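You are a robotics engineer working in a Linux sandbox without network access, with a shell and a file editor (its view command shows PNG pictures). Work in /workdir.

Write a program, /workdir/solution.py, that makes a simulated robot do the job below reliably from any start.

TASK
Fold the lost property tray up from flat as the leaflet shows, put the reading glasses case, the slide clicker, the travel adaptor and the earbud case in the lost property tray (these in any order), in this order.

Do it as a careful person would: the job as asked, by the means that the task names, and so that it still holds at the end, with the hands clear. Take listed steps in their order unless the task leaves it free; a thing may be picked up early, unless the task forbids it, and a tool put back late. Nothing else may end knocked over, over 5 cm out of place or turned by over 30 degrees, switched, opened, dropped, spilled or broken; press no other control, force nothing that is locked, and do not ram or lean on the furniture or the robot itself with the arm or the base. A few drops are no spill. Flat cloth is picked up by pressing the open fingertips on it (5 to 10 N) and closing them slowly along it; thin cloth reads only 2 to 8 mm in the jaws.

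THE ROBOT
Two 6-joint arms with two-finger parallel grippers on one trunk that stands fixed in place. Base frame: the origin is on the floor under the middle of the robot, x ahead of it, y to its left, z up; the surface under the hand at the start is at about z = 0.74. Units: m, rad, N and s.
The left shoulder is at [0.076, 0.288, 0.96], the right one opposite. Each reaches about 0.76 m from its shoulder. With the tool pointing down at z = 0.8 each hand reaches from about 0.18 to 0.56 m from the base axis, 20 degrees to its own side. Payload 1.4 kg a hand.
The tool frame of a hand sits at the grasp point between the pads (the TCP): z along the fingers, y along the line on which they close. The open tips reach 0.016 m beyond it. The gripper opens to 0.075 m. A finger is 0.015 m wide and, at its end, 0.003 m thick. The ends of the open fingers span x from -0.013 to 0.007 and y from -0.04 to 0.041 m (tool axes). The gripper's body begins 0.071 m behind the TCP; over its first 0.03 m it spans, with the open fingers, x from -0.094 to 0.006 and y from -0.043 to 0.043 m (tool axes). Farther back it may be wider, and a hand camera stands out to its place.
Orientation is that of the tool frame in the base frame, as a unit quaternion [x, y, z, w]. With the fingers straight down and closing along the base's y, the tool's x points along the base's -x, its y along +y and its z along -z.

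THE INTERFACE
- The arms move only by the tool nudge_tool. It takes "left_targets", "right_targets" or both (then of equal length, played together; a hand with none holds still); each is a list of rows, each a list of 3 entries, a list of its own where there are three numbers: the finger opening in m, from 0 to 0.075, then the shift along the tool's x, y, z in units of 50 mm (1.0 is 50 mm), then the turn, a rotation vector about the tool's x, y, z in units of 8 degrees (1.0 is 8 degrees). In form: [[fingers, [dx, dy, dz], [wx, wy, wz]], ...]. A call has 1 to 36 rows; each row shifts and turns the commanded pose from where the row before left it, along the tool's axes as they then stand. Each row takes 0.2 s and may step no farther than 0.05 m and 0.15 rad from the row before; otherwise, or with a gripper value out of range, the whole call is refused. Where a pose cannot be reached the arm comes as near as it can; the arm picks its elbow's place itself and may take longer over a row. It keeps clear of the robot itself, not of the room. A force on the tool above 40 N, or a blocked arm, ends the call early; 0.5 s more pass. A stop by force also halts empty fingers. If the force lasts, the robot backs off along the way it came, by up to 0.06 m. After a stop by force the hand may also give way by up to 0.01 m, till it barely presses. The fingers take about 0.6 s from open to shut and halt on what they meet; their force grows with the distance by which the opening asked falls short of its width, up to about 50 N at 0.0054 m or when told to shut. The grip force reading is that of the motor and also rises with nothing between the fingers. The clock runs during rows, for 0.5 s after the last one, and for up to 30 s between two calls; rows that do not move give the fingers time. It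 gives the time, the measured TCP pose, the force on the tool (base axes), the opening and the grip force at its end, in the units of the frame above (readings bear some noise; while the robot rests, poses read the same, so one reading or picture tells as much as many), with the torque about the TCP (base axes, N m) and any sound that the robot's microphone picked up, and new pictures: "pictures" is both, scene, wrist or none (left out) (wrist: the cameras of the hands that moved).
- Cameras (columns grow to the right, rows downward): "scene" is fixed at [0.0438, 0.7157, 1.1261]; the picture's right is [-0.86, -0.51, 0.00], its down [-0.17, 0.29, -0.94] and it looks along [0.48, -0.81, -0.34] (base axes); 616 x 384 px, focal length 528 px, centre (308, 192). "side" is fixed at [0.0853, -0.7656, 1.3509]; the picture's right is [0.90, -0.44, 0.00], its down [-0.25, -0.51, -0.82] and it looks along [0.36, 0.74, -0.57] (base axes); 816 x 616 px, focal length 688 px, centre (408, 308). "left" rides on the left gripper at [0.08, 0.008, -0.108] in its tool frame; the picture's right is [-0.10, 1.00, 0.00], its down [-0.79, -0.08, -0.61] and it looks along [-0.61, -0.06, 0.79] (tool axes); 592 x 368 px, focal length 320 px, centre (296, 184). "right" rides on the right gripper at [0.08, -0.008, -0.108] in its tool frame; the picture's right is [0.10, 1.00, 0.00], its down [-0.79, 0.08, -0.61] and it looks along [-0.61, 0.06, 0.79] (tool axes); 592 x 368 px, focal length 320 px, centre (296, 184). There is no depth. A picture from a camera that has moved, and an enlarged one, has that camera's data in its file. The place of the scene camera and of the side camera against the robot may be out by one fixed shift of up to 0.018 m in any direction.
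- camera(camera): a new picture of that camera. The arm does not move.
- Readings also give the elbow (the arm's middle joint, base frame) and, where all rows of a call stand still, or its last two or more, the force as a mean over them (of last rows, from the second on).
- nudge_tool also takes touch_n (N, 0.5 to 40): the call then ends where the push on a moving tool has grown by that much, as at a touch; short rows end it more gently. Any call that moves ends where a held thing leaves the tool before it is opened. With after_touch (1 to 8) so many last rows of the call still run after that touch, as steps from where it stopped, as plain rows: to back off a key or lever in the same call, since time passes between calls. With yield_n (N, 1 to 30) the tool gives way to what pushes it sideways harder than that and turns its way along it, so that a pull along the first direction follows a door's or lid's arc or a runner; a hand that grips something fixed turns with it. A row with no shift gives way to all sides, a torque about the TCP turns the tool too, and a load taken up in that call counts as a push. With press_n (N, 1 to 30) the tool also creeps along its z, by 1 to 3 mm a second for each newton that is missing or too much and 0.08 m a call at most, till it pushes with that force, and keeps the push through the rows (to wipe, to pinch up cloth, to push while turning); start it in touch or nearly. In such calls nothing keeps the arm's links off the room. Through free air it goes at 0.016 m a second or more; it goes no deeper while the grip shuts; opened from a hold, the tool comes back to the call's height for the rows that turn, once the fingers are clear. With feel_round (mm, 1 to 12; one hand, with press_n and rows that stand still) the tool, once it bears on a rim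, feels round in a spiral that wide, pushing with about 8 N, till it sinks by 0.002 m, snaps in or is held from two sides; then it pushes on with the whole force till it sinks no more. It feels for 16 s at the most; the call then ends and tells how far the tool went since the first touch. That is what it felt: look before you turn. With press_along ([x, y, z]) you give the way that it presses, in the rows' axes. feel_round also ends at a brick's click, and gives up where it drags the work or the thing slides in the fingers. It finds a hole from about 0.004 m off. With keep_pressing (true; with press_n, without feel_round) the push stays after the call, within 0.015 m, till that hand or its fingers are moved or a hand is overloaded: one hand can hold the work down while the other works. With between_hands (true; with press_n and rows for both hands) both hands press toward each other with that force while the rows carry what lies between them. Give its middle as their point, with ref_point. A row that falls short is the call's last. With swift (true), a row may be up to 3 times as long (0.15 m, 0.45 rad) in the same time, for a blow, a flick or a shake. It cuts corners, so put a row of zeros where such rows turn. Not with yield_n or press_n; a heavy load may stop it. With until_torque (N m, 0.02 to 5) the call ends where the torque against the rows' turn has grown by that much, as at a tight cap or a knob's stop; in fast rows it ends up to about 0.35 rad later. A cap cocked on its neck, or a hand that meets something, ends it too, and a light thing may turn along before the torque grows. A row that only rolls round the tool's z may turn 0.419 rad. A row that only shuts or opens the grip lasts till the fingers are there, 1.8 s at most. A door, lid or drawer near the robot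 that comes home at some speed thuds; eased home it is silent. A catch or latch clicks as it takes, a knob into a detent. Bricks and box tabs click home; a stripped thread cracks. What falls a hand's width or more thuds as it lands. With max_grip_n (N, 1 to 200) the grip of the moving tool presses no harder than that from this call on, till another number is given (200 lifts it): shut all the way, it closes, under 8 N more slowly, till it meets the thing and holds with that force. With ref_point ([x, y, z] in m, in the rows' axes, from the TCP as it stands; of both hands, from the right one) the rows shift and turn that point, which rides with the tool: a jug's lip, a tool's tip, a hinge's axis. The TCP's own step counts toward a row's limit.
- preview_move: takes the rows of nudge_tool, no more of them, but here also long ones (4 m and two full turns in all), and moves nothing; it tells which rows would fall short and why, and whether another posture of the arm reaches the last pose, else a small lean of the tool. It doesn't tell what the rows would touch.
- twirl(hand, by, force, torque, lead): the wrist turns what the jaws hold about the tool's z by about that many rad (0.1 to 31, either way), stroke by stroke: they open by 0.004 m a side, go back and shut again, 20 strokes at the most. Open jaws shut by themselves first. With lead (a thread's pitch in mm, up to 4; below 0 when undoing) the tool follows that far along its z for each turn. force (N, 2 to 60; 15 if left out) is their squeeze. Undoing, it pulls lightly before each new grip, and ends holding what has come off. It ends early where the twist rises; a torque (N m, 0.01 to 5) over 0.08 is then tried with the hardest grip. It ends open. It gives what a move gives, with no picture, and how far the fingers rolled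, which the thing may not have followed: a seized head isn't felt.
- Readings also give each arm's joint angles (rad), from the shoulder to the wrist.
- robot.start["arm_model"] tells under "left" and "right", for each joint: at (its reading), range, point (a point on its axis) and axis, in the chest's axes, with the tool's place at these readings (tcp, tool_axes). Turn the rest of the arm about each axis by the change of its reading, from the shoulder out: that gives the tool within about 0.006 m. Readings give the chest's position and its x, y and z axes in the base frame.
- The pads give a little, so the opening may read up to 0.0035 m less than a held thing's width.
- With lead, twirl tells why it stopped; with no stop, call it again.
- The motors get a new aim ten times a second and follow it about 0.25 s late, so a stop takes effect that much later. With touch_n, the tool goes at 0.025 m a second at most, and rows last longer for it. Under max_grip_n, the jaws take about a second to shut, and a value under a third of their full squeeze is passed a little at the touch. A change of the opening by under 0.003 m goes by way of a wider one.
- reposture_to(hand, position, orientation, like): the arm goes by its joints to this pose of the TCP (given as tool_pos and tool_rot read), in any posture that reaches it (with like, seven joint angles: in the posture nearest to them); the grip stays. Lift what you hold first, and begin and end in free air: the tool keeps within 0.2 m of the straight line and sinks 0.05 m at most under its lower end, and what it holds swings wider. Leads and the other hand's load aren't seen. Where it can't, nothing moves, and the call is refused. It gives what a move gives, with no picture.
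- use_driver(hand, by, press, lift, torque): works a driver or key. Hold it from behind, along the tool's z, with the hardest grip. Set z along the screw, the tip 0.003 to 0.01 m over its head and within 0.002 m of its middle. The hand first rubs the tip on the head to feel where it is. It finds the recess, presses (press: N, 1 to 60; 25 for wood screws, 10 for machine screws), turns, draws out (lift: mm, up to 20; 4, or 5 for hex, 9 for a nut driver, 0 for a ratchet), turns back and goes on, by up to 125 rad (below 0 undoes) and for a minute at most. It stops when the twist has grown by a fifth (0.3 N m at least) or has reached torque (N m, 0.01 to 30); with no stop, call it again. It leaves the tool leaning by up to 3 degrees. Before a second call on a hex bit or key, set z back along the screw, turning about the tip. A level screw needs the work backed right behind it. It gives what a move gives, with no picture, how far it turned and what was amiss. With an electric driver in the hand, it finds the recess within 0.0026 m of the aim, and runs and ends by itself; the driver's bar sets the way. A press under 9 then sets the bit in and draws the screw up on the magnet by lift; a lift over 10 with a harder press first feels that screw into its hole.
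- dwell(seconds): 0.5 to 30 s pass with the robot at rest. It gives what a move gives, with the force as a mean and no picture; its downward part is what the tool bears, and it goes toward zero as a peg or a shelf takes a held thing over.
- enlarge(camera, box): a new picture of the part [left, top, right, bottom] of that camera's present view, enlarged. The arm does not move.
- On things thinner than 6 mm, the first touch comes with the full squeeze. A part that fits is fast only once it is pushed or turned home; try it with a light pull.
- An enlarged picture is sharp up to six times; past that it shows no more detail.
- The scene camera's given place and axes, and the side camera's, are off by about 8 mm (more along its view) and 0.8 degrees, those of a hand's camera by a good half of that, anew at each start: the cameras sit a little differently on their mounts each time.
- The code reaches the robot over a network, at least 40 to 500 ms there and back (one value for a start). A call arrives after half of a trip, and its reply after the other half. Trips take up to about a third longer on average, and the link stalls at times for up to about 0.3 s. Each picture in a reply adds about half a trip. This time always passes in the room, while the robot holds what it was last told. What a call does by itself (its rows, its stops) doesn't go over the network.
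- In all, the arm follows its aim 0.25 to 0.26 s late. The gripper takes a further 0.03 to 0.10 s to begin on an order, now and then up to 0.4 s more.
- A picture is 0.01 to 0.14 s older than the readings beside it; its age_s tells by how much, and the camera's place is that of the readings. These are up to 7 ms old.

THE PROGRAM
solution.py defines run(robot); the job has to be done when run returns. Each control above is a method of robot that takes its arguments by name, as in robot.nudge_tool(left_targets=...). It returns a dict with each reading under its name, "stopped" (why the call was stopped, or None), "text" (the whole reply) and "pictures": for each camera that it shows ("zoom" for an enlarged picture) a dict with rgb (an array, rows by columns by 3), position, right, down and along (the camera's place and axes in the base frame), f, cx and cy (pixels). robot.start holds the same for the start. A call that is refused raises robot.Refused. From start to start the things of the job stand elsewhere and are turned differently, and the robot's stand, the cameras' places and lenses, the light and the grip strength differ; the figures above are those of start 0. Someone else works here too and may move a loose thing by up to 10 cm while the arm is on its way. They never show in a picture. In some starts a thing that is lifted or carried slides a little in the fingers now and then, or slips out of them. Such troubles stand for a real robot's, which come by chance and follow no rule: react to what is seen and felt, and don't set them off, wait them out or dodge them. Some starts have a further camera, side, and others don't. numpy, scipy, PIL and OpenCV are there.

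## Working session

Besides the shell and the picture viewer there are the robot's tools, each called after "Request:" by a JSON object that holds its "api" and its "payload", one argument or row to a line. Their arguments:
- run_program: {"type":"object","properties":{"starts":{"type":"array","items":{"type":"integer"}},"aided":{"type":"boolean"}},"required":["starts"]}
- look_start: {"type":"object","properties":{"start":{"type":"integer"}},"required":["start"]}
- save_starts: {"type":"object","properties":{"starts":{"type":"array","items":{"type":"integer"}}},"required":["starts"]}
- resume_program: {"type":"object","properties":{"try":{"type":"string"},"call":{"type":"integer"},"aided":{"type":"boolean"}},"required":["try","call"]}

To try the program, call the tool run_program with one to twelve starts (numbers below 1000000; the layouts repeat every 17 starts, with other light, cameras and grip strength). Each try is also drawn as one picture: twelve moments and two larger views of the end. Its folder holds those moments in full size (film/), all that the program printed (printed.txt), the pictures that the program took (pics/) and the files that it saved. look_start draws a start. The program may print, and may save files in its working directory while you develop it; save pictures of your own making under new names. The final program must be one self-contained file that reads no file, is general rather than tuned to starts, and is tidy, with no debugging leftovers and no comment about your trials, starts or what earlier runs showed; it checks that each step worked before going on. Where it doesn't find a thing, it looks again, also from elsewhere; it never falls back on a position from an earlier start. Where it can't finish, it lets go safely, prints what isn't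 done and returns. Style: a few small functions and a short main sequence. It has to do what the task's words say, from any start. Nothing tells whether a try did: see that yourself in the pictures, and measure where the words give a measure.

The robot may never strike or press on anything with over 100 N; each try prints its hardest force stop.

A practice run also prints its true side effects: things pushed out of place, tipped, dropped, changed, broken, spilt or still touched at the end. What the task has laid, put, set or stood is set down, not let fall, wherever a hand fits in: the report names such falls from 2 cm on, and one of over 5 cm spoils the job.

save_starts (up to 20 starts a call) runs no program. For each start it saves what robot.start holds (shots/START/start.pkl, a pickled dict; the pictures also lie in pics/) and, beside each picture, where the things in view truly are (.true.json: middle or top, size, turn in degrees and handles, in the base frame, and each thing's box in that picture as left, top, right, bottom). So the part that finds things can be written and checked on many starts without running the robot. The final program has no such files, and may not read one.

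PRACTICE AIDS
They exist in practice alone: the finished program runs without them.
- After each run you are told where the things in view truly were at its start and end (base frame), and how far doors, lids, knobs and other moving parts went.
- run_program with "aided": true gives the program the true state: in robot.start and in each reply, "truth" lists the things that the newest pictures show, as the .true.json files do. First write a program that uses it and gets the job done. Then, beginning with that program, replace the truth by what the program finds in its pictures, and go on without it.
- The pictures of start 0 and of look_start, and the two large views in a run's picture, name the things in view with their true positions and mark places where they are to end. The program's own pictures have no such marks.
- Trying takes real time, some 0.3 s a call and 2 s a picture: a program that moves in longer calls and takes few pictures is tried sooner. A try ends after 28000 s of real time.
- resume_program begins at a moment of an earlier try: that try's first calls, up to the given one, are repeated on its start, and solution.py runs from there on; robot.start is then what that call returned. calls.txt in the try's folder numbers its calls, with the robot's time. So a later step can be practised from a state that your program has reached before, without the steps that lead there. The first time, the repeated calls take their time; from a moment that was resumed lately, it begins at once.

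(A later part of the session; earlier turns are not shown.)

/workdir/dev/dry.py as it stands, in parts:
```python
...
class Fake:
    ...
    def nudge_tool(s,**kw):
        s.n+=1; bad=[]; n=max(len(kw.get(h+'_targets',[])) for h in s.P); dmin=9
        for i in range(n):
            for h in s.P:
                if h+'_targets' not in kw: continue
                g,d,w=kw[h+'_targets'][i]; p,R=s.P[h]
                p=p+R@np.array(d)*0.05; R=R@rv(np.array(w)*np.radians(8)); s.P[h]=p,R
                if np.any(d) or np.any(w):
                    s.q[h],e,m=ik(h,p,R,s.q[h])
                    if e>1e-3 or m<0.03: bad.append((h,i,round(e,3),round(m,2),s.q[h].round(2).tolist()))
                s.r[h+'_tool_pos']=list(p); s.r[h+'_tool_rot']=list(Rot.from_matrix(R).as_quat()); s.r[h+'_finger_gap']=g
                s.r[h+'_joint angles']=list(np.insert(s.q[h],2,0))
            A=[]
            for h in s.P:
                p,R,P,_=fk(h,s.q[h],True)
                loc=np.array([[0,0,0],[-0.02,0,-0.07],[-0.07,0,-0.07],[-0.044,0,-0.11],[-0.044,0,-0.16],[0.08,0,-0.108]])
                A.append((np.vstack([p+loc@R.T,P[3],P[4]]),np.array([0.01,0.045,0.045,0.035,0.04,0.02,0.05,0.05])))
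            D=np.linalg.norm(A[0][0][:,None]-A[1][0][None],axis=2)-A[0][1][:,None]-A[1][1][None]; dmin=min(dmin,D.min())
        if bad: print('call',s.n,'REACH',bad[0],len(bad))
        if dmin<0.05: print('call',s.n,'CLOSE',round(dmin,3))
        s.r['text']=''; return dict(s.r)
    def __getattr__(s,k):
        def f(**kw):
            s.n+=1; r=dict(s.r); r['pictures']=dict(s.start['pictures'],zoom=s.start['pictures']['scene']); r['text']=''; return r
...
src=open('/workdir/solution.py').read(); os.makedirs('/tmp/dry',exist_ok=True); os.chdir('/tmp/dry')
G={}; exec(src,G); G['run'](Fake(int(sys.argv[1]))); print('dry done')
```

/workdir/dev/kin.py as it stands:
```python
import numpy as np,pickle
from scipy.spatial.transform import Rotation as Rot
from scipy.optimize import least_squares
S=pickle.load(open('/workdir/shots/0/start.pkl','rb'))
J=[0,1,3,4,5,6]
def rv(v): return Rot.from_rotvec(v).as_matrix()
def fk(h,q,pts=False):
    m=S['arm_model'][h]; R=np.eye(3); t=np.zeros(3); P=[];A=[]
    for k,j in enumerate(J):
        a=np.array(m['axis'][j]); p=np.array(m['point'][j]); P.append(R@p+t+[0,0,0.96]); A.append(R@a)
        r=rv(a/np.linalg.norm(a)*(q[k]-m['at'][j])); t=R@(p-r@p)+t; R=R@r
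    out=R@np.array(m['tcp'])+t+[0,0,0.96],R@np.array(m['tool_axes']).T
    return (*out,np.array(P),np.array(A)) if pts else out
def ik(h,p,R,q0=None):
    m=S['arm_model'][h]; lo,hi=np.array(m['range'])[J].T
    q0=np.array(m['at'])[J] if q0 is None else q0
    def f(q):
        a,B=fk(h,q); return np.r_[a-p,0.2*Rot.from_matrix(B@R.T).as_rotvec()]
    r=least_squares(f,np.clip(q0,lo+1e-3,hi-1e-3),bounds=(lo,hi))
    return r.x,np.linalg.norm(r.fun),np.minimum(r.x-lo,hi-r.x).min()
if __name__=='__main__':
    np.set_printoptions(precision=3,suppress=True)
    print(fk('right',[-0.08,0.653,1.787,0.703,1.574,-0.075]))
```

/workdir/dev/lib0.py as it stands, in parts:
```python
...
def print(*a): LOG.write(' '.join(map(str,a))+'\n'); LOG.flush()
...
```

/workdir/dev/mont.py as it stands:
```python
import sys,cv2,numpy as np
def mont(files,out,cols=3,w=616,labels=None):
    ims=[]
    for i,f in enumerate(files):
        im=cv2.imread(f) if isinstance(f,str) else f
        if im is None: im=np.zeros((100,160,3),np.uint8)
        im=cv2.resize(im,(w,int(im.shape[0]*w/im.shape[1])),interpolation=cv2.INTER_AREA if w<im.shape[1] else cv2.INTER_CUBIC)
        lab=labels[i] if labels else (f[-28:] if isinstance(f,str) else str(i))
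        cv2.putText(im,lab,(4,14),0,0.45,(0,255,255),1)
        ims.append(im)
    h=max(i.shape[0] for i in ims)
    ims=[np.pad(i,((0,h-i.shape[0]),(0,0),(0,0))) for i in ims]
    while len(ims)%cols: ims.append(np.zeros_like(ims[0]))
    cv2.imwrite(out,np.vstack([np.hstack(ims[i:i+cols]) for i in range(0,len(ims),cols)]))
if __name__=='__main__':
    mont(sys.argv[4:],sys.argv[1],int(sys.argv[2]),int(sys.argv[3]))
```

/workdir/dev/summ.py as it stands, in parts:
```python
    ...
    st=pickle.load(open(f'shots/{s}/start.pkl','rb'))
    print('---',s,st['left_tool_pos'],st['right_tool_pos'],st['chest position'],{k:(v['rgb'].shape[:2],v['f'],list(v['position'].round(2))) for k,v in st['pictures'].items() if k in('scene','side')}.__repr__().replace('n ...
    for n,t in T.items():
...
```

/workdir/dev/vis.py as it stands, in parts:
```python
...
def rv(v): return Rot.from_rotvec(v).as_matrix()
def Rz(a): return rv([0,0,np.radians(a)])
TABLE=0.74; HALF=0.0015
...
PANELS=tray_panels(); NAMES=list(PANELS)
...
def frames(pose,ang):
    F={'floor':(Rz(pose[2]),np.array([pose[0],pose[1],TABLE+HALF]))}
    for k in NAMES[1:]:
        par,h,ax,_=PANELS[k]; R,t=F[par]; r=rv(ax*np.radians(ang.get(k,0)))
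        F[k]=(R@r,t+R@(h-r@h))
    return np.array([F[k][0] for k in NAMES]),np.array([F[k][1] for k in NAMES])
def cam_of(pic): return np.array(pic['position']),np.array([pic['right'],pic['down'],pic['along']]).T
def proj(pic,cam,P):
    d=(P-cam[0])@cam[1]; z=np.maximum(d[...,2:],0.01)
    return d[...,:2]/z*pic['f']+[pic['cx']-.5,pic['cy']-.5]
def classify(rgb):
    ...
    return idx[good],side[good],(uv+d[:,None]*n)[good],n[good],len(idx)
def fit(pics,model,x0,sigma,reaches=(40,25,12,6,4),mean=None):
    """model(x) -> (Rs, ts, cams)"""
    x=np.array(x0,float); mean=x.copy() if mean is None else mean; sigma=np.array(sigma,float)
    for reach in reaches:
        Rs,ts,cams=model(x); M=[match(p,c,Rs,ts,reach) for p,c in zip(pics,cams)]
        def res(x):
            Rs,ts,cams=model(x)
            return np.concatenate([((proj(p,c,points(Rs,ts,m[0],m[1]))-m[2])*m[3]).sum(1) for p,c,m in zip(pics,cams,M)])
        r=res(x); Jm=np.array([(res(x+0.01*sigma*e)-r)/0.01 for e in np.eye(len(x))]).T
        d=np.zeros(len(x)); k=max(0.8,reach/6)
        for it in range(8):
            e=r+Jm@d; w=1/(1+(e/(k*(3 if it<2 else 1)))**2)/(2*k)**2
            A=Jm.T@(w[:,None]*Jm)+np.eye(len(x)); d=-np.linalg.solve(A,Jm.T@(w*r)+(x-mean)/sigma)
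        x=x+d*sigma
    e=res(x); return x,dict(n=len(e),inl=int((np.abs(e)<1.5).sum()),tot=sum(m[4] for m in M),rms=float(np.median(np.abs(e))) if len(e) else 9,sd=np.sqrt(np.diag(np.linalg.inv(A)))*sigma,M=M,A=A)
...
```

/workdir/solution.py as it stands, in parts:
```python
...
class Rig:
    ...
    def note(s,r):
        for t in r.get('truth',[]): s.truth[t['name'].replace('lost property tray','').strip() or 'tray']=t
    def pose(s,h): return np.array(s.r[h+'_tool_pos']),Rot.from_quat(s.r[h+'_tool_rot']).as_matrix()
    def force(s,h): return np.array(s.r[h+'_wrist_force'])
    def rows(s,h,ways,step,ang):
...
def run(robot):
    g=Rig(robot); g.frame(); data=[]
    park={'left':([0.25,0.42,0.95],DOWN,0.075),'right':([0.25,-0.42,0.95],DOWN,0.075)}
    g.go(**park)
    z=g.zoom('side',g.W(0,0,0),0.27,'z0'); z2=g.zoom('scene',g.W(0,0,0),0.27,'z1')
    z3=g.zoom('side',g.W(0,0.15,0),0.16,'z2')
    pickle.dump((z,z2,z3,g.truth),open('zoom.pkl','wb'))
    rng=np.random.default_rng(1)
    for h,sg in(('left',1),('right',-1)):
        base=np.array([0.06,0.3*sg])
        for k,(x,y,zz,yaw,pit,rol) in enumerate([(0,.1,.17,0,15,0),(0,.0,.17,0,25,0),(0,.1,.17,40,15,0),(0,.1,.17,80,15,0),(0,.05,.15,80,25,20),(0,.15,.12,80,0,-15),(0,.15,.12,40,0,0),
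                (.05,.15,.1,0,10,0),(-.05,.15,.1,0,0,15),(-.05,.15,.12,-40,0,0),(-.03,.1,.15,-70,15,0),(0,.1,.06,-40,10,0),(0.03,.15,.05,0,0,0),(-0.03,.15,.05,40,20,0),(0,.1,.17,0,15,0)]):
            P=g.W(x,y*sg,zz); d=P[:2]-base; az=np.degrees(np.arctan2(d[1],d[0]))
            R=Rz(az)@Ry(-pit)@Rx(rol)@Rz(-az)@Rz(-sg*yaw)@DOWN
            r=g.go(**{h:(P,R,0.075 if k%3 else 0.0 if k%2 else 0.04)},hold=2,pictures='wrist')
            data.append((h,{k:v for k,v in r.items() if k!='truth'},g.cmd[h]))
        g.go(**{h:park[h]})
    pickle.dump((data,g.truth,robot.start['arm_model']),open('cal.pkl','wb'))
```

```bash
cd /workdir; cat > dev/tips.py <<'E'
import sys,pickle; sys.path.insert(0,'dev')
from vis import *; import kin; from mont import mont
np.set_printoptions(precision=2,suppress=True,linewidth=200)
def find_tip(rgb,uv,w=45):
    x0,y0=int(uv[0]-w),int(uv[1]-w); v=rgb[y0:y0+2*w+15,x0:x0+2*w].max(2).astype(np.float32)
    v=cv2.resize(v,None,fx=3,fy=3,interpolation=cv2.INTER_LINEAR)
    n,lab=cv2.connectedComponents((v<62).astype(np.uint8)); low=lab[-1][lab[-1]>0]
    if not len(low): return None
    ys,xs=np.nonzero(lab==np.bincount(low).argmax()); top=ys.min()
    if top<9 or np.ptp(xs[ys<top+24])>45: return None
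    cx=int(xs[ys<top+9].mean()); col=v[top-9:top+15,cx]; mid=(col[0]+col[-1])/2
    y=top-9+np.interp(-mid,-np.minimum.accumulate(col),np.arange(24))
    return np.array([x0+(xs[(ys>y+3)&(ys<y+9)].mean()-1)/3,y0+(y-1)/3])
if __name__=='__main__':
  ims=[]; X={'left':[],'right':[]}
  for s in range(17):
    st=pickle.load(open(f'shots/{s}/start.pkl','rb'))
    for h in X:
        pic=st['pictures'][h]; p=np.array(st[h+'_tool_pos']); R=Rot.from_quat(st[h+'_tool_rot']).as_matrix(); cam=cam_of(pic)
        T=[find_tip(pic['rgb'],proj(pic,cam,p+R@[0,sg*0.039,0.016])) for sg in(1,-1)]
        if s==0: print(h,R.T@(cam[0]-p)*1000,(R.T@cam[1]).T.round(4).tolist())
        if T[0] is None or T[1] is None: continue
        D=[R.T@cam[1]@np.r_[(t+.5-[pic['cx'],pic['cy']])/pic['f'],1] for t in T]; o=R.T@(cam[0]-p)
        ab=np.linalg.lstsq(np.c_[D[0],-D[1]],[0,st[h+'_finger_gap']+0.003,0],rcond=None)[0]
        X[h].append((o+(D[0]*ab[0]+D[1]*ab[1])/2)*1000)
  for h in X: print(h,len(X[h]),np.mean(X[h],0),np.std(X[h],0))
  for s in(7,16,11):
    d,T,M=pickle.load(open(f'runs/009_start{s}/cal.pkl','rb'))
    for hand in X:
        Y=[];E=[];qp=None
        for h,r,c in d:
            if h!=hand: continue
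            q=np.array(r[h+'_joint angles'])[kin.J]; p=np.array(r[h+'_tool_pos']); R=Rot.from_quat(r[h+'_tool_rot']).as_matrix()
            qc=kin.ik(h,*c,q)[0]; qm=kin.ik(h,p,R,q)[0]
            if qp is not None: E.append(np.degrees(qm-qc)*np.sign(qc-qp))
            qp=qc
            if r[h+'_finger_gap']<0.07: continue
            pic=r['pictures'][h]; cam=cam_of(pic)
            T=[find_tip(pic['rgb'],proj(pic,cam,p+R@[0,sg*0.039,0.016])) for sg in(1,-1)]
            if T[0] is None or T[1] is None: continue
            D=[R.T@cam[1]@np.r_[(t+.5-[pic['cx'],pic['cy']])/pic['f'],1] for t in T]; o=R.T@(cam[0]-p)
            ab=np.linalg.lstsq(np.c_[D[0],-D[1]],[0,r[h+'_finger_gap']+0.003,0],rcond=None)[0]
            Y.append((o+(D[0]*ab[0]+D[1]*ab[1])/2)*1000)
        print(s,hand,len(Y),np.median(Y,0),np.std(Y,0),'lag',np.median(E,0),np.std(E,0))
E
python3 dev/tips.py
```

```text
left [  79.37    7.74 -107.37] [[-0.0987, 0.9952, 0.0025], [-0.7869, -0.0765, -0.6124], [-0.6092, -0.0623, 0.7905]]
right [  80.3    -8.04 -107.97] [[0.0954, 0.9955, 0.0022], [-0.7866, 0.0767, -0.6126], [-0.6099, 0.0568, 0.7904]]
left 15 [ 5.19 -0.06 15.26] [3.3  3.91 4.81]
right 12 [ 5.72 -1.5  16.79] [3.95 2.61 5.94]
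7 left 10 [ 4.89 -5.99 17.61] [0.38 0.36 0.42] lag [-0.15 -0.33 -0.07 -0.21 -0.2  -0.26] [0.13 0.14 0.33 0.26 0.18 0.22]
7 right 8 [ 2.13  1.2  31.57] [1.98 0.89 1.43] lag [-0.15 -0.34 -0.24 -0.33 -0.24 -0.23] [0.08 0.27 0.29 0.27 0.31 0.11]
16 left 8 [12.97 -0.67 10.3 ] [0.47 0.36 0.29] lag [-0.05 -0.25 -0.14 -0.16 -0.15 -0.21] [0.19 0.25 0.29 0.26 0.14 0.18]
16 right 9 [ 7.99 -0.79 15.29] [0.62 0.68 0.21] lag [-0.23 -0.25 -0.15 -0.35 -0.22 -0.36] [0.16 0.31 0.27 0.29 0.24 0.15]
11 left 9 [ 0.7   5.35 19.39] [0.21 0.31 0.15] lag [-0.14 -0.31 -0.18 -0.26 -0.15 -0.27] [0.09 0.33 0.35 0.21 0.09 0.19]
11 right 7 [ 8.81 -5.25 21.28] [0.68 0.34 0.4 ] lag [-0.14 -0.25 -0.04 -0.2  -0.16 -0.25] [0.05 0.28 0.15 0.28 0.25 0.12]
```

```bash
cd /workdir; cat > dev/core.py <<'E'
DOWN=np.diag([-1.,1,-1]); JOINTS=[0,1,3,4,5,6]
SAG=np.radians([0,0.1,0.05,0.75,1.0,0]); LAG=np.radians([0.14,0.28,0.15,0.25,0.18,0.24])
def turn(axis,a):
    x,y,z=axis; K=np.array([[0,-z,y],[z,0,-x],[-y,x,0]]); return np.eye(3)+np.sin(a)*K+(1-np.cos(a))*K@K
def rotvec(R): return Rot.from_matrix(R).as_rotvec()
def tool(yaw=0,tx=0,ty=0):
    """fingers down, camera looking along yaw, then leant so that the fingers point tx, ty degrees along x, y"""
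    return rv(np.radians([ty,-tx,0]))@Rz(yaw)@DOWN
class Unreachable(Exception): pass
class Arm:
    def __init__(s,name,start):
        m=start['arm_model'][name]; s.name=name; s.side=1 if name=='left' else -1
        chest=np.array(start['chest position'])
        s.at=np.array(m['at'])[JOINTS]; s.lo,s.hi=np.array(m['range'])[JOINTS].T
        s.pts=np.array(m['point'])[JOINTS]+chest; ax=np.array(m['axis'])[JOINTS]; s.ax=ax/np.linalg.norm(ax,axis=1)[:,None]
        s.tcp=np.array(m['tcp'])+chest; s.axes=Rot.from_matrix(np.array(m['tool_axes']).T).as_matrix()
        s.err=np.zeros(12); s.read(start); s.gap=min(0.075,s.width); s.sync()
    def fk(s,q):
        R,t,P,A=np.eye(3),np.zeros(3),[],[]
        for p,a,d in zip(s.pts,s.ax,q-s.at):
            P.append(R@p+t); A.append(R@a); r=turn(a,d); t=t+R@(p-r@p); R=R@r
        return R@s.tcp+t,R@s.axes,np.array(P),np.array(A)
    def ik(s,p,R,q):
        for _ in range(30):
            a,B,P,A=s.fk(q); e=np.r_[p-a,0.2*rotvec(R@B.T)]
            if e@e<1e-10: return q
            Jm=np.vstack([np.cross(A,a-P).T,0.2*A.T]); d=np.linalg.solve(Jm.T@Jm+1e-5*np.eye(6),Jm.T@e)
            q=q+d*min(1,0.4/np.abs(d).max())
        return None
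    def sag(s,q):
        p,R,P,A=s.fk(q); tau=np.zeros(6)
        for c,m,j in(((P[1]+P[2])/2,1.4,2),((P[2]+P[3])/2,1.0,3),(P[4],0.8,4),(p+R@[-0.044,0,-0.11],0.9,6)):
            tau[:j]+=(A[:j]*np.cross(c-P[:j],[0,0,-9.8*m])).sum(1)
        return SAG*tau
    def read(s,r):
        n=s.name; s.seen=np.array(r[n+'_tool_pos']),Rot.from_quat(r[n+'_tool_rot']).as_matrix()
        q=np.array(r[n+'_joint angles'])[JOINTS]; k=s.ik(*s.seen,q); s.q=q if k is None else k
        s.width=r[n+'_finger_gap']; s.force=np.array(r[n+'_wrist_force'])
    def true(s,q=None):
        q=s.q if q is None else q; return s.fk(q+s.sag(q)+s.err[:6])[:2]
    def sync(s): s.cmd=s.seen; s.qc=s.q; s.trim=np.zeros(6); s.goal=s.true()
    def joints(s,p,R,q=None,margin=0.02):
        q=s.ik(p,R,s.qc if q is None else q)
        if q is None: return None
        q=q-s.err[:6]; q=q-s.sag(q)
        return q if (q>s.lo+margin).all() and (q<s.hi-margin).all() else None
def between(a,b,f): return a[0]+f*(b[0]-a[0]),rv(f*rotvec(b[1]@a[1].T))@a[1]
class Rig:
    def __init__(s,robot):
        s.robot=robot; s.r=robot.start; s.left,s.right=s.arms=[Arm(n,robot.start) for n in('left','right')]
        s.pose=None; s.ang={}; s.truth={}; s.note(s.r)
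    def note(s,r):
        for t in r.get('truth',[]): s.truth[t['name'].replace('lost property tray','').strip() or 'tray']=t
    def W(s,x,y,z): return np.array([s.pose[0],s.pose[1],TABLE])+Rz(s.pose[2])@[x,y,z]
    def local(s,p): return Rz(-s.pose[2])@(p-[s.pose[0],s.pose[1],TABLE])
    def at(s,x,y,z,R,gap=None,off=(0,0,0.016)):
        R=Rz(s.pose[2])@R; return s.W(x,y,z)-R@np.array(off),R,gap
    def path(s,arm,ways,step,ang):
        a,g,q,out=arm.goal,arm.gap,arm.qc,[]
        for w in ways:
            b=(a[0] if w[0] is None else np.array(w[0],float),a[1] if w[1] is None else w[1]); gg=g if w[2] is None else w[2]
            n=max(1,int(np.ceil(max(np.linalg.norm(b[0]-a[0])/step,np.linalg.norm(rotvec(b[1]@a[1].T))/ang))))
            for i in range(1,n+1):
                q=arm.joints(*between(a,b,i/n),q)
                if q is None: raise Unreachable(f'{arm.name} hand cannot reach {between(a,b,i/n)[0].round(3)}')
                out.append((q,g+(gg-g)*i/n))
            a,g=b,gg
        return out,a
    def play(s,paths,hold=0,**kw):
        n=max(map(len,paths.values()))+hold; rows={}
        for arm,path in paths.items():
            rows[arm]=[]
            for q,g in path+path[-1:]*(n-len(path)):
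                p,R=arm.cmd; arm.cmd=arm.fk(q+arm.trim)[:2]; arm.qc=q; arm.gap=g
                rows[arm].append([float(np.clip(g,0,0.075)),(R.T@(arm.cmd[0]-p)/0.05).round(6).tolist(),(rotvec(R.T@arm.cmd[1])/np.radians(8)).round(6).tolist()])
        pics=kw.pop('pictures','none')
        for i in range(0,n,36):
            s.r=s.robot.nudge_tool(**{a.name+'_targets':r[i:i+36] for a,r in rows.items()},pictures=pics if i+36>=n else 'none',**kw); s.note(s.r)
            for a in s.arms: a.read(s.r)
            short=[k for k in s.r if 'out of reach' in k or 'short' in k]
            if s.r['stopped'] or short:
                print('STOP',s.r['stopped'],[(k,s.r[k]) for k in short])
                for a in paths: a.sync()
                return False
        return True
    def go(s,plans,step=0.03,ang=0.11,**kw):
        paths={}; goals={}
        for arm,w in plans.items(): paths[arm],goals[arm]=s.path(arm,[w] if isinstance(w,tuple) else w,step,ang)
        for arm in goals: arm.goal=goals[arm]
        return s.play(paths,**kw)
    def swing(s,plans,**kw):
        """by the joints, through free air"""
        paths={}
        for arm,(p,R,g) in plans.items():
            q=arm.joints(p,R)
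            if q is None: raise Unreachable(f'{arm.name} hand cannot reach {np.round(p,3)}')
            arm.trim=np.zeros(6); g=arm.gap if g is None else g
            for n in range(1,99):
                Q=[arm.qc+(q-arm.qc)*i/n for i in range(n+1)]; F=[arm.fk(k) for k in Q]
                if all(np.linalg.norm(a[0]-b[0])<0.038 and np.linalg.norm(rotvec(a[1].T@b[1]))<0.125 for a,b in zip(F,F[1:])): break
            paths[arm]=[(k,g) for k in Q[1:]]; arm.goal=np.array(p,float),R
        return s.play(paths,**kw)
    def settle(s,arms,tol=0.001,tries=3):
        for _ in range(tries):
            todo=[a for a in arms if np.linalg.norm(a.fk(a.q)[0]-a.fk(a.qc)[0])>tol]
            if not todo: break
            for a in todo: a.trim=np.clip(a.trim+a.qc-a.q,-0.012,0.012)
            s.play({a:[(a.qc,a.gap)] for a in todo})
    def shot(s,arm):
        r=s.r if arm.name in s.r.get('pictures',{}) else s.robot.camera(camera=arm.name); s.note(r)
        pic=r['pictures'][arm.name]; pic.update(arm=arm,q=arm.q,gap=arm.width,sag=arm.sag(arm.q),tool=arm.fk(arm.q)[:2]); return pic
def hand_cam(pic,err,slack=np.zeros(6)):
    """the true tool pose and camera pose of a hand's picture"""
    p0,R0=pic['tool']; c,C=cam_of(pic); p,R=pic['arm'].fk(pic['q']+pic['sag']+err[:6]+slack)[:2]
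    return (p,R),(p+R@(R0.T@(c-p0)+err[6:9]),R@rv(err[9:])@R0.T@C)
def find_tip(rgb,uv,w=45):
    x0,y0=int(uv[0]-w),int(uv[1]-w); v=rgb[y0:y0+2*w+15,x0:x0+2*w].max(2).astype(np.float32)
    v=cv2.resize(v,None,fx=3,fy=3,interpolation=cv2.INTER_LINEAR)
    n,lab=cv2.connectedComponents((v<62).astype(np.uint8)); low=lab[-1][lab[-1]>0]
    if not len(low): return None
    ys,xs=np.nonzero(lab==np.bincount(low).argmax()); top=ys.min()
    if top<9 or top>len(v)-30 or np.ptp(xs[ys<top+24])>45: return None
    cx=int(xs[ys<top+9].mean()); col=v[top-9:top+15,cx]; mid=(col[0]+col[-1])/2
    y=top-9+np.interp(-mid,-np.minimum.accumulate(col),np.arange(24))
    return np.array([x0+(xs[(ys>y+3)&(ys<y+9)].mean()-1)/3,y0+(y-1)/3])
def tip_marks(pics):
    out=[]
    for sg in(1,-1):
        P=np.array([0.0055,sg*(pics[0]['gap']/2+0.0015),0.0155]); p,R=pics[0]['tool']
        T=[find_tip(k['rgb'],proj(pics[0],cam_of(pics[0]),p+R@P)) for k in pics]; T=[t for t in T if t is not None]
        if T: out.append((P,np.median(T,0)))
    return out
def coarse_blank(pics):
    cell=0.005; X,Y=np.meshgrid(np.arange(0,0.95,cell),np.arange(-0.65,0.65,cell),indexing='ij')
    P=np.stack([X,Y,0*X+TABLE],-1); vote=np.zeros(X.shape,np.float32)
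    for pic in pics:
        card,table,_=classify(pic['rgb']); cam=cam_of(pic); uv=proj(pic,cam,P).astype(np.float32)
        vote+=cv2.remap(card.astype(np.float32)-table,uv[...,0],uv[...,1],cv2.INTER_LINEAR)*((P-cam[0])@cam[1][:,2]>0.05)
    best=(-1e9,)
    for psi in range(-90,90,2):
        m=np.zeros((121,121),np.uint8)
        for k in NAMES: cv2.fillPoly(m,[((PANELS[k][3]@Rz(psi).T)[:,1::-1]/cell+60).round().astype(np.int32)],1)
        t=2*m.astype(np.float32)-cv2.dilate(m,np.ones((13,13),np.uint8))
        _,v,_,(j,i)=cv2.minMaxLoc(cv2.filter2D(vote,-1,t,borderType=cv2.BORDER_CONSTANT)); best=max(best,(v,X[i,j],Y[i,j],psi))
    return np.array(best[1:],float)
ERR_SD=np.r_[.015,.015,.015,.05,.035,.035,[.005]*3,[.009]*3]; SLACK_SD=np.radians([.15,.1,.1,.3,.3,.25])
def calibrate(g,pics):
    marks={a:tip_marks([p for p in pics if p['arm'] is a]) for a in g.arms}
    def part(x,p): i=3+12*g.arms.index(p['arm']); return x[i:i+12]
    def model(x):
        return (*frames(x[:3],{}),[hand_cam(p,part(x,p),x[27+6*i:33+6*i] if len(x)>27 else 0)[1] for i,p in enumerate(pics)])
    def extra(x):
        out=[]
        for a in g.arms:
            p=next(k for k in pics if k['arm'] is a); (t,R),cam=hand_cam(p,part(x,p))
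            out+=[(proj(p,cam,t+R@P)-uv)/0.7 for P,uv in marks[a]]
        return np.concatenate(out+[[]])
    sd=np.r_[.02,.02,4,ERR_SD,ERR_SD]; x0=np.r_[g.pose,np.zeros(24)]
    x,info=fit(pics,model,x0,sd,(45,45,30,20,12),extra=extra)
    pad=np.zeros(6*len(pics))
    x,info=fit(pics,model,np.r_[x,pad],np.r_[sd,np.tile(SLACK_SD,len(pics))],(8,4),np.r_[x0,pad],extra)
    g.pose=x[:3]
    for i,a in enumerate(g.arms): a.err=x[3+12*i:15+12*i]; a.goal=a.true(a.qc)
    print('CAL',g.pose,info['inl'],info['tot'],round(info['rms'],2),[len(m) for m in marks.values()],[(np.degrees(a.err[:6]).round(1),(a.err[6:9]*1e3).round(1)) for a in g.arms])
    return model(x)
def view(arm,target,dist,yaw,lean):
    """tool pose whose camera, lean degrees off straight down, has target in the clear part of its picture"""
    R=Rz(yaw)@rv([0,np.radians(20-lean),0])@DOWN
    return np.array(target)-R@(np.array([0.08,0,-0.108])+dist*np.array([-np.sin(0.35),0,np.cos(0.35)])),R,0.075
def home(arm): return np.array([0.27,0.3*arm.side,0.96]),DOWN,0.075
def reachable_view(arm,target,dist,yaw,leans):
    for d in(dist,dist-0.03,dist-0.06):
        for lean in leans:
            v=view(arm,target,d,yaw,lean)
            if v[0][2]>TABLE+0.1 and v[0][0]>0.17 and arm.joints(*v[:2],arm.at,0.08) is not None: return v
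def survey(g):
    g.pose=coarse_blank(list(g.robot.start['pictures'].values())); print('coarse',g.pose)
    g.swing({a:home(a) for a in g.arms}); pics=[]
    for a in g.arms:
        for x,y,dist,yaw in((0,0.13,0.34,-5),(0,0.05,0.33,-45),(0,0.1,0.3,-85),(-0.03,0.17,0.26,-45),(0.04,0.17,0.26,10)):
            v=reachable_view(a,g.W(x,y*a.side,0),dist,yaw*a.side,(10,20,30,40,50))
            if v: g.swing({a:v},hold=2,pictures='wrist'); pics.append(g.shot(a))
        g.swing({a:home(a)})
    g.calpics=pics
    return calibrate(g,pics)
E
cat > dev/dbg.py <<'E'
import pickle
from PIL import Image
np.set_printoptions(precision=4,suppress=True,linewidth=200)
LOG=open('log.txt','w')
def print(*a): LOG.write(' '.join(map(str,a))+'\n'); LOG.flush()
def tkey(g,k):
    flip=(g.truth['tray']['yaw']-g.pose[2])%360>180; w=k.split()
    a={'back':'N','front':'F'} if not flip else {'back':'F','front':'N'}; b={'right':'L','left':'R'} if not flip else {'right':'R','left':'L'}
    if w[-1]=='ear': return 'e'+a[w[1]]+b[w[0]]
    if len(w)==2: return a[w[0]]
    return {'outer':'o','wall':'t','inner':'i'}[w[1]]+b[w[0]]
def state(g):
    t=g.truth['tray']; d=g.local(np.array(t['centre']))*1000
    return ' '.join(sorted(f"{tkey(g,k)}={t['now']:.0f}" for k,t in g.truth.items() if 'now' in t and abs(t['now'])>1))+f" | tray {d[0]:.0f},{d[1]:.0f},{d[2]:.0f} {(t['yaw']-g.pose[2])%180-90:.0f} tilt {t['tilt']}"
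def show(g,a,tag='',off=(0,0,0.016)):
    p,R=a.true(); f=lambda p,R:(g.local(p+R@np.array(off))*1000).round(0).astype(int)
    print(tag,a.name[0],'tip',f(p,R),'aim',f(*a.goal),'gap',round(a.width*1000),'|',state(g))
def zoom(g,P,half,name,cam='scene'):
    c=g.robot.start['pictures'][cam]; H,W=c['rgb'].shape[:2]; u,v=proj(c,cam_of(c),np.array(P)); w=half*c['f']/((P-c['position'])@c['along']); h=w*H/W
    r=g.robot.enlarge(camera=cam,box=[int(max(0,u-w)),int(max(0,v-h)),int(min(W,u+w)),int(min(H,v+h))]); g.note(r)
    Image.fromarray(r['pictures']['zoom']['rgb']).save(f'z{len(ZN):02d}_{name}.png'); ZN.append(1)
def snap(g,a,name):
    pic=g.shot(a); Image.fromarray(pic['rgb']).save(f'z{len(ZN):02d}_{name}.png'); ZN.append(1); return pic
ZN=[]
def keep(pic): return {k:(v.name if k=='arm' else v) for k,v in pic.items() if k!='cls'}
E
python3 - <<'E'
s=open('/workdir/dev/vis.py').read()
s=s.replace("mean=None):","mean=None,extra=lambda x:np.zeros(0)):")
s=s.replace("        d=np.zeros(len(x)); k=","        re=extra(x); Je=np.array([(extra(x+0.01*sigma*e)-re)/0.01 for e in np.eye(len(x))]).T\n        d=np.zeros(len(x)); k=")
s=s.replace("A=Jm.T@(w[:,None]*Jm)+np.eye(len(x)); d=-np.linalg.solve(A,Jm.T@(w*r)+(x-mean)/sigma)","A=Jm.T@(w[:,None]*Jm)+Je.T@Je+np.eye(len(x)); d=-np.linalg.solve(A,Jm.T@(w*r)+Je.T@re+(x-mean)/sigma)")
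open('/workdir/dev/vis.py','w').write(s)
s=open('/workdir/dev/dry.py').read()
s=s.replace("s.r['text']=''; return dict(s.r)","s.r['text']=''; return dict(s.r,pictures={k:dict(v) for k,v in s.start['pictures'].items()})")
s=s.replace("G={}; exec(src,G);","G={}; exec(src,G); G['calibrate']=lambda g,p:None;")
open('/workdir/dev/dry.py','w').write(s)
E
cat > dev/b.sh <<'E'
#!/bin/bash
cd /workdir; cat dev/vis.py dev/core.py dev/dbg.py dev/$1.py > solution.py; shift
for s in "$@"; do python3 dev/dry.py $s 2>&1 | tail -12; done
E
cat > dev/l.sh <<'E'
#!/bin/bash
cd /workdir; R=$(ls -d runs/* | tail -1); [ -n "$3" ] && R=$(ls -d runs/*_start$3 | tail -1); echo $R; cut -c1-220 $R/log.txt; tail -5 $R/printed.txt; ls $R/z*.png >/dev/null 2>&1 && python3 dev/mont.py dev/m1.png ${1:-4} ${2:-400} $R/z*.png
E
chmod +x dev/*.sh
cat > dev/e5.py <<'E'
def run(robot):
    g=Rig(robot); survey(g); L,Rr=g.arms; print(state(g))
    pickle.dump(([keep(p) for p in g.calpics],g.truth),open('cal.pkl','wb'))
    Y=0.09; H=-0.09; R=tool(0,-8); off=(0.006,0,0.016); Z=lambda n:zoom(g,g.W(0.1,Y,0.02),0.1,n)
    g.swing({Rr:g.at(0,H,0.08,DOWN,0.0),L:g.at(0.1,Y+0.02,0.08,DOWN,0.0)})
    g.go({Rr:g.at(0,H,0.012,DOWN),L:g.at(0.136,Y,0.012,R,None,off)},hold=1); g.settle(g.arms); show(g,L,'above',off); show(g,Rr)
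    g.go({Rr:g.at(0,H,-0.015,DOWN),L:g.at(0.136,Y,-0.002,R,None,off)},hold=1,step=0.005); show(g,L,'down',off); show(g,Rr); Z('down'); snap(g,L,'down')
    def st(x,z): g.go({L:g.at(x,Y,z,R,None,off)},hold=1,step=0.005); show(g,L,'',off)
    for x,z in ((0.12,-0.002),(0.11,-0.002),(0.11,0.004),(0.11,0.01),(0.11,0.018),(0.105,0.025),(0.095,0.03),(0.082,0.03)):
        st(x,z)
        if z in(0.004,0.01,0.025): Z('z%s'%z)
    for x in (0.077,0.065,0.05,0.035):
        st(x,0.035)
        g.go({L:g.at(0.12,Y,0.035,R,None,off)},step=0.02); print('rel',state(g))
        for i in range(2):
            g.note(robot.dwell(seconds=5)); print('    ',state(g))
    Z('end')
E
dev/b.sh e5 16
```

```text
Traceback (most recent call last):
  File "/workdir/dev/dry.py", line 39, in <module>
    G={}; exec(src,G); G['calibrate']=lambda g,p:None; G['run'](Fake(int(sys.argv[1]))); print('dry done')
                                                       ~~~~~~~~^^^^^^^^^^^^^^^^^^^^^^^^
  File "<string>", line 326, in run
  File "<string>", line 198, in go
  File "<string>", line 175, in path
Unreachable: left hand cannot reach [0.492 0.12  0.767]
```

```bash
cd /workdir; sed -i 's/Y=0.09; H=-0.09; R=tool(0,-8)/Y=0.105; H=-0.09; R=tool(0,0)/' dev/e5.py; dev/b.sh e5 16
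```

```text
dry done
```

Request:
{"api": "run_program", "payload": {
  "starts": [16],
  "aided": true
}}

```text
start 16: the program ran to its end; ended at 111 s after 49 calls; force stops 0; side effects: lost tray is still touched; picture: runs/010_start16/film.png
truly, at the start (base frame, m): lost property tray middle [0.332, 0.038, 0.741], turned -92.0 degrees; reading glasses case middle [0.373, 0.377, 0.756], turned 9.0 degrees; lost property tray inside top [0.336, 0.038, 0.743], turned -92.0 degrees; slide clicker middle [0.569, -0.261, 0.75], turned 104.0 degrees; travel adaptor middle [0.297, -0.318, 0.759], turned 51.0 degrees; earbud case middle [0.242, 0.392, 0.752], turned -98.0 degrees; lost property tray left outer wall middle [0.338, 0.188, 0.741], turned to 0.0 degrees (shut 90.0, open 0.0); lost property tray left wall top middle [0.339, 0.218, 0.741], turned to 0.0 degrees (shut 90.0, open 0.0); lost property tray left inner wall middle [0.34, 0.247, 0.741], turned to 0.0 degrees (shut 90.0, open 0.0); lost property tray left back ear middle [0.44, 0.188, 0.741], turned to 0.0 degrees (shut 90.0, open 0.0); lost property tray left front ear middle [0.236, 0.196, 0.741], turned to 0.0 degrees (shut 90.0, open 0.0); lost property tray right front ear middle [0.224, -0.112, 0.741], turned to 0.0 degrees (shut 90.0, open 0.0); lost property tray right outer wall middle [0.326, -0.112, 0.741], turned to 0.0 degrees (shut 90.0, open 0.0); lost property tray front wall middle [0.229, 0.042, 0.741], turned to 0.0 degrees (shut 90.0, open 0.0); lost property tray right wall top middle [0.325, -0.142, 0.741], turned to 0.0 degrees (shut 90.0, open 0.0); lost property tray back wall middle [0.435, 0.034, 0.741], turned to 0.0 degrees (shut 90.0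, open 0.0)
truly, at the end (base frame, m): lost property tray middle [0.33, 0.039, 0.741], turned -91.0 degrees; reading glasses case middle [0.373, 0.377, 0.756], turned 9.0 degrees; lost property tray inside top [0.334, 0.039, 0.743], turned -91.0 degrees; slide clicker middle [0.569, -0.261, 0.75], turned 104.0 degrees; travel adaptor middle [0.297, -0.318, 0.759], turned 51.0 degrees; earbud case middle [0.242, 0.392, 0.752], turned -98.0 degrees; lost property tray right outer wall middle [0.326, -0.111, 0.741], turned to 0.0 degrees (shut 90.0, open 0.0); lost property tray left back ear middle [0.436, 0.191, 0.742], turned to -0.0 degrees (shut 90.0, open 0.0); lost property tray right wall top middle [0.326, -0.141, 0.742], turned to -0.0 degrees (shut 90.0, open 0.0); lost property tray right inner wall middle [0.325, -0.17, 0.742], turned to -0.0 degrees (shut 90.0, open 0.0); lost property tray right back ear middle [0.428, -0.118, 0.742], turned to 0.0 degrees (shut 90.0, open 0.0); lost property tray back wall middle [0.433, 0.036, 0.742], turned to 1.2 degrees (shut 90.0, open 0.0); lost property tray right front ear middle [0.224, -0.113, 0.741], turned to 0.0 degrees (shut 90.0, open 0.0); lost property tray front wall middle [0.227, 0.042, 0.741], turned to 0.0 degrees (shut 90.0, open 0.0); lost property tray left outer wall middle [0.334, 0.189, 0.741], turned to -0.0 degrees (shut 90.0, open 0.0); lost property tray left wall top middle [0.334, 0.219, 0.741], turned to -0.0 degrees (shut 90.0, open 0.0)
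truly, parts that move: lost property tray left outer wall turns from 90 (shut) to 0 (open) degrees: 0 at the start, 0 to 0 on the way, -0 at the end; lost property tray left wall top turns from 90 (shut) to 0 (open) degrees: 0 at the start, 0 to 0 on the way, -0 at the end; lost property tray left inner wall turns from 90 (shut) to 0 (open) degrees: 0 at the start, 0 to 0 on the way, -0 at the end; lost property tray left back ear turns from 90 (shut) to 0 (open) degrees: 0 at the start, 0 to 0 on the way, -0 at the end; lost property tray left front ear turns from 90 (shut) to 0 (open) degrees: 0 at the start, 0 to 0 on the way, 0 at the end; lost property tray right front ear turns from 90 (shut) to 0 (open) degrees: 0 at the start, 0 to 0 on the way, 0 at the end; lost property tray right outer wall turns from 90 (shut) to 0 (open) degrees: 0 at the start, 0 to 0 on the way, 0 at the end; lost property tray front wall turns from 90 (shut) to 0 (open) degrees: 0 at the start, 0 to 0 on the way, 0 at the end
```

```bash
cd /workdir; dev/l.sh 3 480
```

```text
runs/010_start16
coarse [ 0.345  0.035 -2.   ]
CAL [0.3248 0.0463 0.3413] 1274 1634 0.15 [2, 2] [(array([-1.9, -0.5,  0. ,  4. ,  0.3,  0.8]), array([-7.6,  1.2,  5.2])), (array([ 2.7, -1.5,  0.4, -2.5,  0.9, -0.9]), array([-2. ,  1.1, -0.1]))]
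 | tray 7,-8,1 -2 tilt 0
above l tip [136 105  12] aim [136 105  12] gap 0 |  | tray 7,-8,1 -2 tilt 0
 r tip [  0 -91  11] aim [  0 -90  12] gap 0 |  | tray 7,-8,1 -2 tilt 0
down l tip [136 104  -1] aim [136 105  -2] gap 0 |  | tray 7,-8,1 -2 tilt 0
 r tip [  0 -90   3] aim [  0 -90 -15] gap 0 |  | tray 7,-8,1 -2 tilt 0
 l tip [129 104  -3] aim [120 105  -2] gap 0 |  | tray 7,-8,1 -2 tilt 0
 l tip [125 104  -2] aim [110 105  -2] gap 0 |  | tray 7,-8,1 -2 tilt 0
 l tip [124 105  -2] aim [110 105   4] gap 0 |  | tray 6,-8,1 -2 tilt 0
 l tip [115 108   5] aim [110 105  10] gap 0 | F=1 | tray 5,-7,1 -1 tilt 0
 l tip [109 107  11] aim [110 105  18] gap 0 | F=1 | tray 5,-7,1 -1 tilt 0
 l tip [107 106  20] aim [105 105  25] gap 0 | F=1 | tray 5,-7,1 -1 tilt 0
 l tip [ 95 107  26] aim [ 95 105  30] gap 0 | F=1 | tray 5,-7,1 -1 tilt 0
 l tip [ 82 107  25] aim [ 82 105  30] gap 0 | F=1 | tray 5,-7,1 -1 tilt 0
 l tip [ 76 107  30] aim [ 77 105  35] gap 0 | F=1 | tray 5,-7,1 -1 tilt 0
rel F=1 | tray 5,-7,1 -1 tilt 0
     F=1 | tray 5,-7,1 -1 tilt 0
     F=1 | tray 5,-7,1 -1 tilt 0
 l tip [ 65 104  30] aim [ 65 105  35] gap 0 | F=1 | tray 5,-7,1 -1 tilt 0
rel F=1 | tray 5,-7,1 -1 tilt 0
     F=1 | tray 5,-7,1 -1 tilt 0
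     F=1 | tray 5,-7,1 -1 tilt 0
 l tip [ 49 106  32] aim [ 50 105  35] gap 0 | F=1 | tray 5,-7,1 -1 tilt 0
rel F=1 | tray 5,-7,1 -1 tilt 0
     F=1 | tray 5,-7,1 -1 tilt 0
     F=1 | tray 5,-7,1 -1 tilt 0
 l tip [ 34 105  32] aim [ 35 105  35] gap 0 | F=1 | tray 5,-7,1 -1 tilt 0
rel F=1 | tray 5,-7,1 -1 tilt 0
     F=1 | tray 5,-7,1 -1 tilt 0
     F=1 | tray 5,-7,1 -1 tilt 0
```

View /workdir/dev/m1.png

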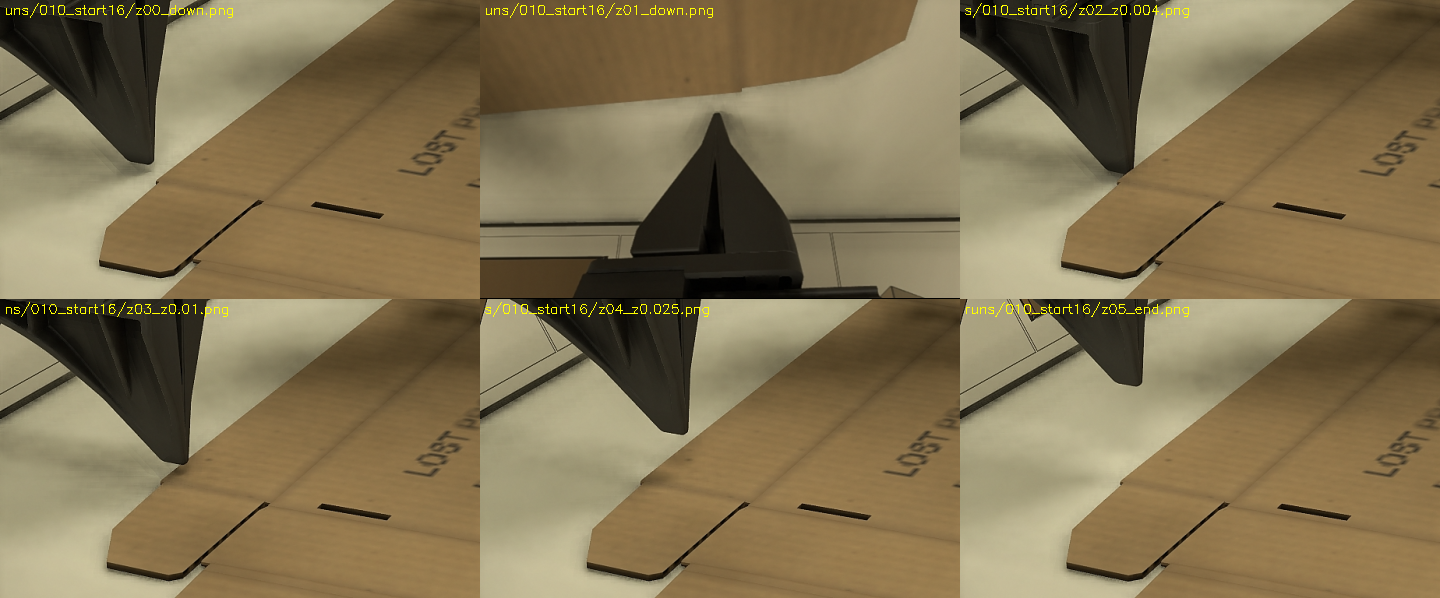

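```bash
cd /workdir; cat > dev/e6.py <<'E'
def run(robot):
    g=Rig(robot); survey(g); L,A=g.arms; print(state(g))
    Y=-0.03; Z=lambda n:zoom(g,g.W(-0.09,Y,0.02),0.1,n,'scene')
    def P(x,z,rho,gap): return g.at(x,Y,z,tool(90,-rho),gap,(0,-gap/2,0.016))
    def sh(t): show(g,A,t,(0,A.width/2,0.016)); show(g,A,'   in',(0,-A.width/2,0.016)); print('   ',g.r['right_grip_force'])
    g.swing({A:P(-0.061,0.06,-2,0.075)}); g.go({A:P(-0.061,0.012,-2,0.075)},hold=1); g.settle([A]); sh('above')
    g.go({A:P(-0.061,-0.012,-2,0.075)},hold=1,step=0.005); sh('down'); Z('down')
    g.go({A:P(-0.061,-0.012,-2,0.064)},hold=2); sh('close'); Z('close'); snap(g,A,'close')
    for rho,gap in((5,0.063),(12,0.062),(20,0.06),(30,0.057),(40,0.054)):
        g.go({A:P(-0.061,-0.012,rho,gap)},hold=1,ang=0.03); sh(rho); Z(str(rho))
    g.go({A:P(-0.061,-0.012,40,0.075)},hold=2); sh('open')
    for i in range(3):
        g.note(robot.dwell(seconds=5)); print('    ',state(g))
    Z('end')
E
dev/b.sh e6 16
```

```text
dry done
```

Request:
{"api": "run_program", "payload": {
  "starts": [16],
  "aided": true
}}

```text
start 16: the program ran to its end; ended at 69 s after 38 calls; force stops 0; side effects: lost tray is still touched; picture: runs/011_start16/film.png
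truly, at the start (base frame, m): lost property tray middle [0.332, 0.038, 0.741], turned -92.0 degrees; reading glasses case middle [0.373, 0.377, 0.756], turned 9.0 degrees; lost property tray inside top [0.336, 0.038, 0.743], turned -92.0 degrees; slide clicker middle [0.569, -0.261, 0.75], turned 104.0 degrees; travel adaptor middle [0.297, -0.318, 0.759], turned 51.0 degrees; earbud case middle [0.242, 0.392, 0.752], turned -98.0 degrees; lost property tray left outer wall middle [0.338, 0.188, 0.741], turned to 0.0 degrees (shut 90.0, open 0.0); lost property tray left wall top middle [0.339, 0.218, 0.741], turned to 0.0 degrees (shut 90.0, open 0.0); lost property tray left inner wall middle [0.34, 0.247, 0.741], turned to 0.0 degrees (shut 90.0, open 0.0); lost property tray left back ear middle [0.44, 0.188, 0.741], turned to 0.0 degrees (shut 90.0, open 0.0); lost property tray left front ear middle [0.236, 0.196, 0.741], turned to 0.0 degrees (shut 90.0, open 0.0); lost property tray right front ear middle [0.224, -0.112, 0.741], turned to 0.0 degrees (shut 90.0, open 0.0); lost property tray right outer wall middle [0.326, -0.112, 0.741], turned to 0.0 degrees (shut 90.0, open 0.0); lost property tray front wall middle [0.229, 0.042, 0.741], turned to 0.0 degrees (shut 90.0, open 0.0); lost property tray right wall top middle [0.325, -0.142, 0.741], turned to 0.0 degrees (shut 90.0, open 0.0); lost property tray back wall middle [0.435, 0.034, 0.741], turned to 0.0 degrees (shut 90.0, open 0.0)
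truly, at the end (base frame, m): lost property tray middle [0.329, 0.038, 0.741], turned -93.0 degrees; reading glasses case middle [0.373, 0.377, 0.756], turned 9.0 degrees; lost property tray inside top [0.333, 0.038, 0.743], turned -93.0 degrees; slide clicker middle [0.569, -0.261, 0.75], turned 104.0 degrees; travel adaptor middle [0.297, -0.318, 0.759], turned 51.0 degrees; earbud case middle [0.242, 0.392, 0.752], turned -98.0 degrees; lost property tray front wall middle [0.226, 0.043, 0.742], turned to 0.3 degrees (shut 90.0, open 0.0); lost property tray right front ear middle [0.22, -0.111, 0.742], turned to 0.0 degrees (shut 90.0, open 0.0); lost property tray right outer wall middle [0.322, -0.112, 0.742], turned to 0.0 degrees (shut 90.0, open 0.0); lost property tray right wall top middle [0.321, -0.142, 0.742], turned to -0.0 degrees (shut 90.0, open 0.0); lost property tray left front ear middle [0.235, 0.197, 0.742], turned to -0.0 degrees (shut 90.0, open 0.0); lost property tray back wall middle [0.432, 0.033, 0.742], turned to -0.0 degrees (shut 90.0, open 0.0); lost property tray right inner wall middle [0.32, -0.171, 0.742], turned to -0.0 degrees (shut 90.0, open 0.0); lost property tray left outer wall middle [0.336, 0.188, 0.742], turned to 0.0 degrees (shut 90.0, open 0.0); lost property tray right back ear middle [0.424, -0.121, 0.742], turned to 0.0 degrees (shut 90.0, open 0.0); lost property tray left wall top middle [0.338, 0.218, 0.742], turned to -0.0 degrees (shut 90.0, open 0.0)
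truly, parts that move: lost property tray left outer wall turns from 90 (shut) to 0 (open) degrees: 0 at the start, 0 to 0 on the way, 0 at the end; lost property tray left wall top turns from 90 (shut) to 0 (open) degrees: 0 at the start, 0 to 0 on the way, -0 at the end; lost property tray left inner wall turns from 90 (shut) to 0 (open) degrees: 0 at the start, 0 to 0 on the way, 0 at the end; lost property tray left back ear turns from 90 (shut) to 0 (open) degrees: 0 at the start, 0 to 0 on the way, 0 at the end; lost property tray left front ear turns from 90 (shut) to 0 (open) degrees: 0 at the start, 0 to 0 on the way, -0 at the end; lost property tray right front ear turns from 90 (shut) to 0 (open) degrees: 0 at the start, 0 to 0 on the way, 0 at the end; lost property tray right outer wall turns from 90 (shut) to 0 (open) degrees: 0 at the start, 0 to 0 on the way, 0 at the end; lost property tray front wall turns from 90 (shut) to 0 (open) degrees: 0 at the start, 0 to 0.3 on the way, 0.3 at the end
```

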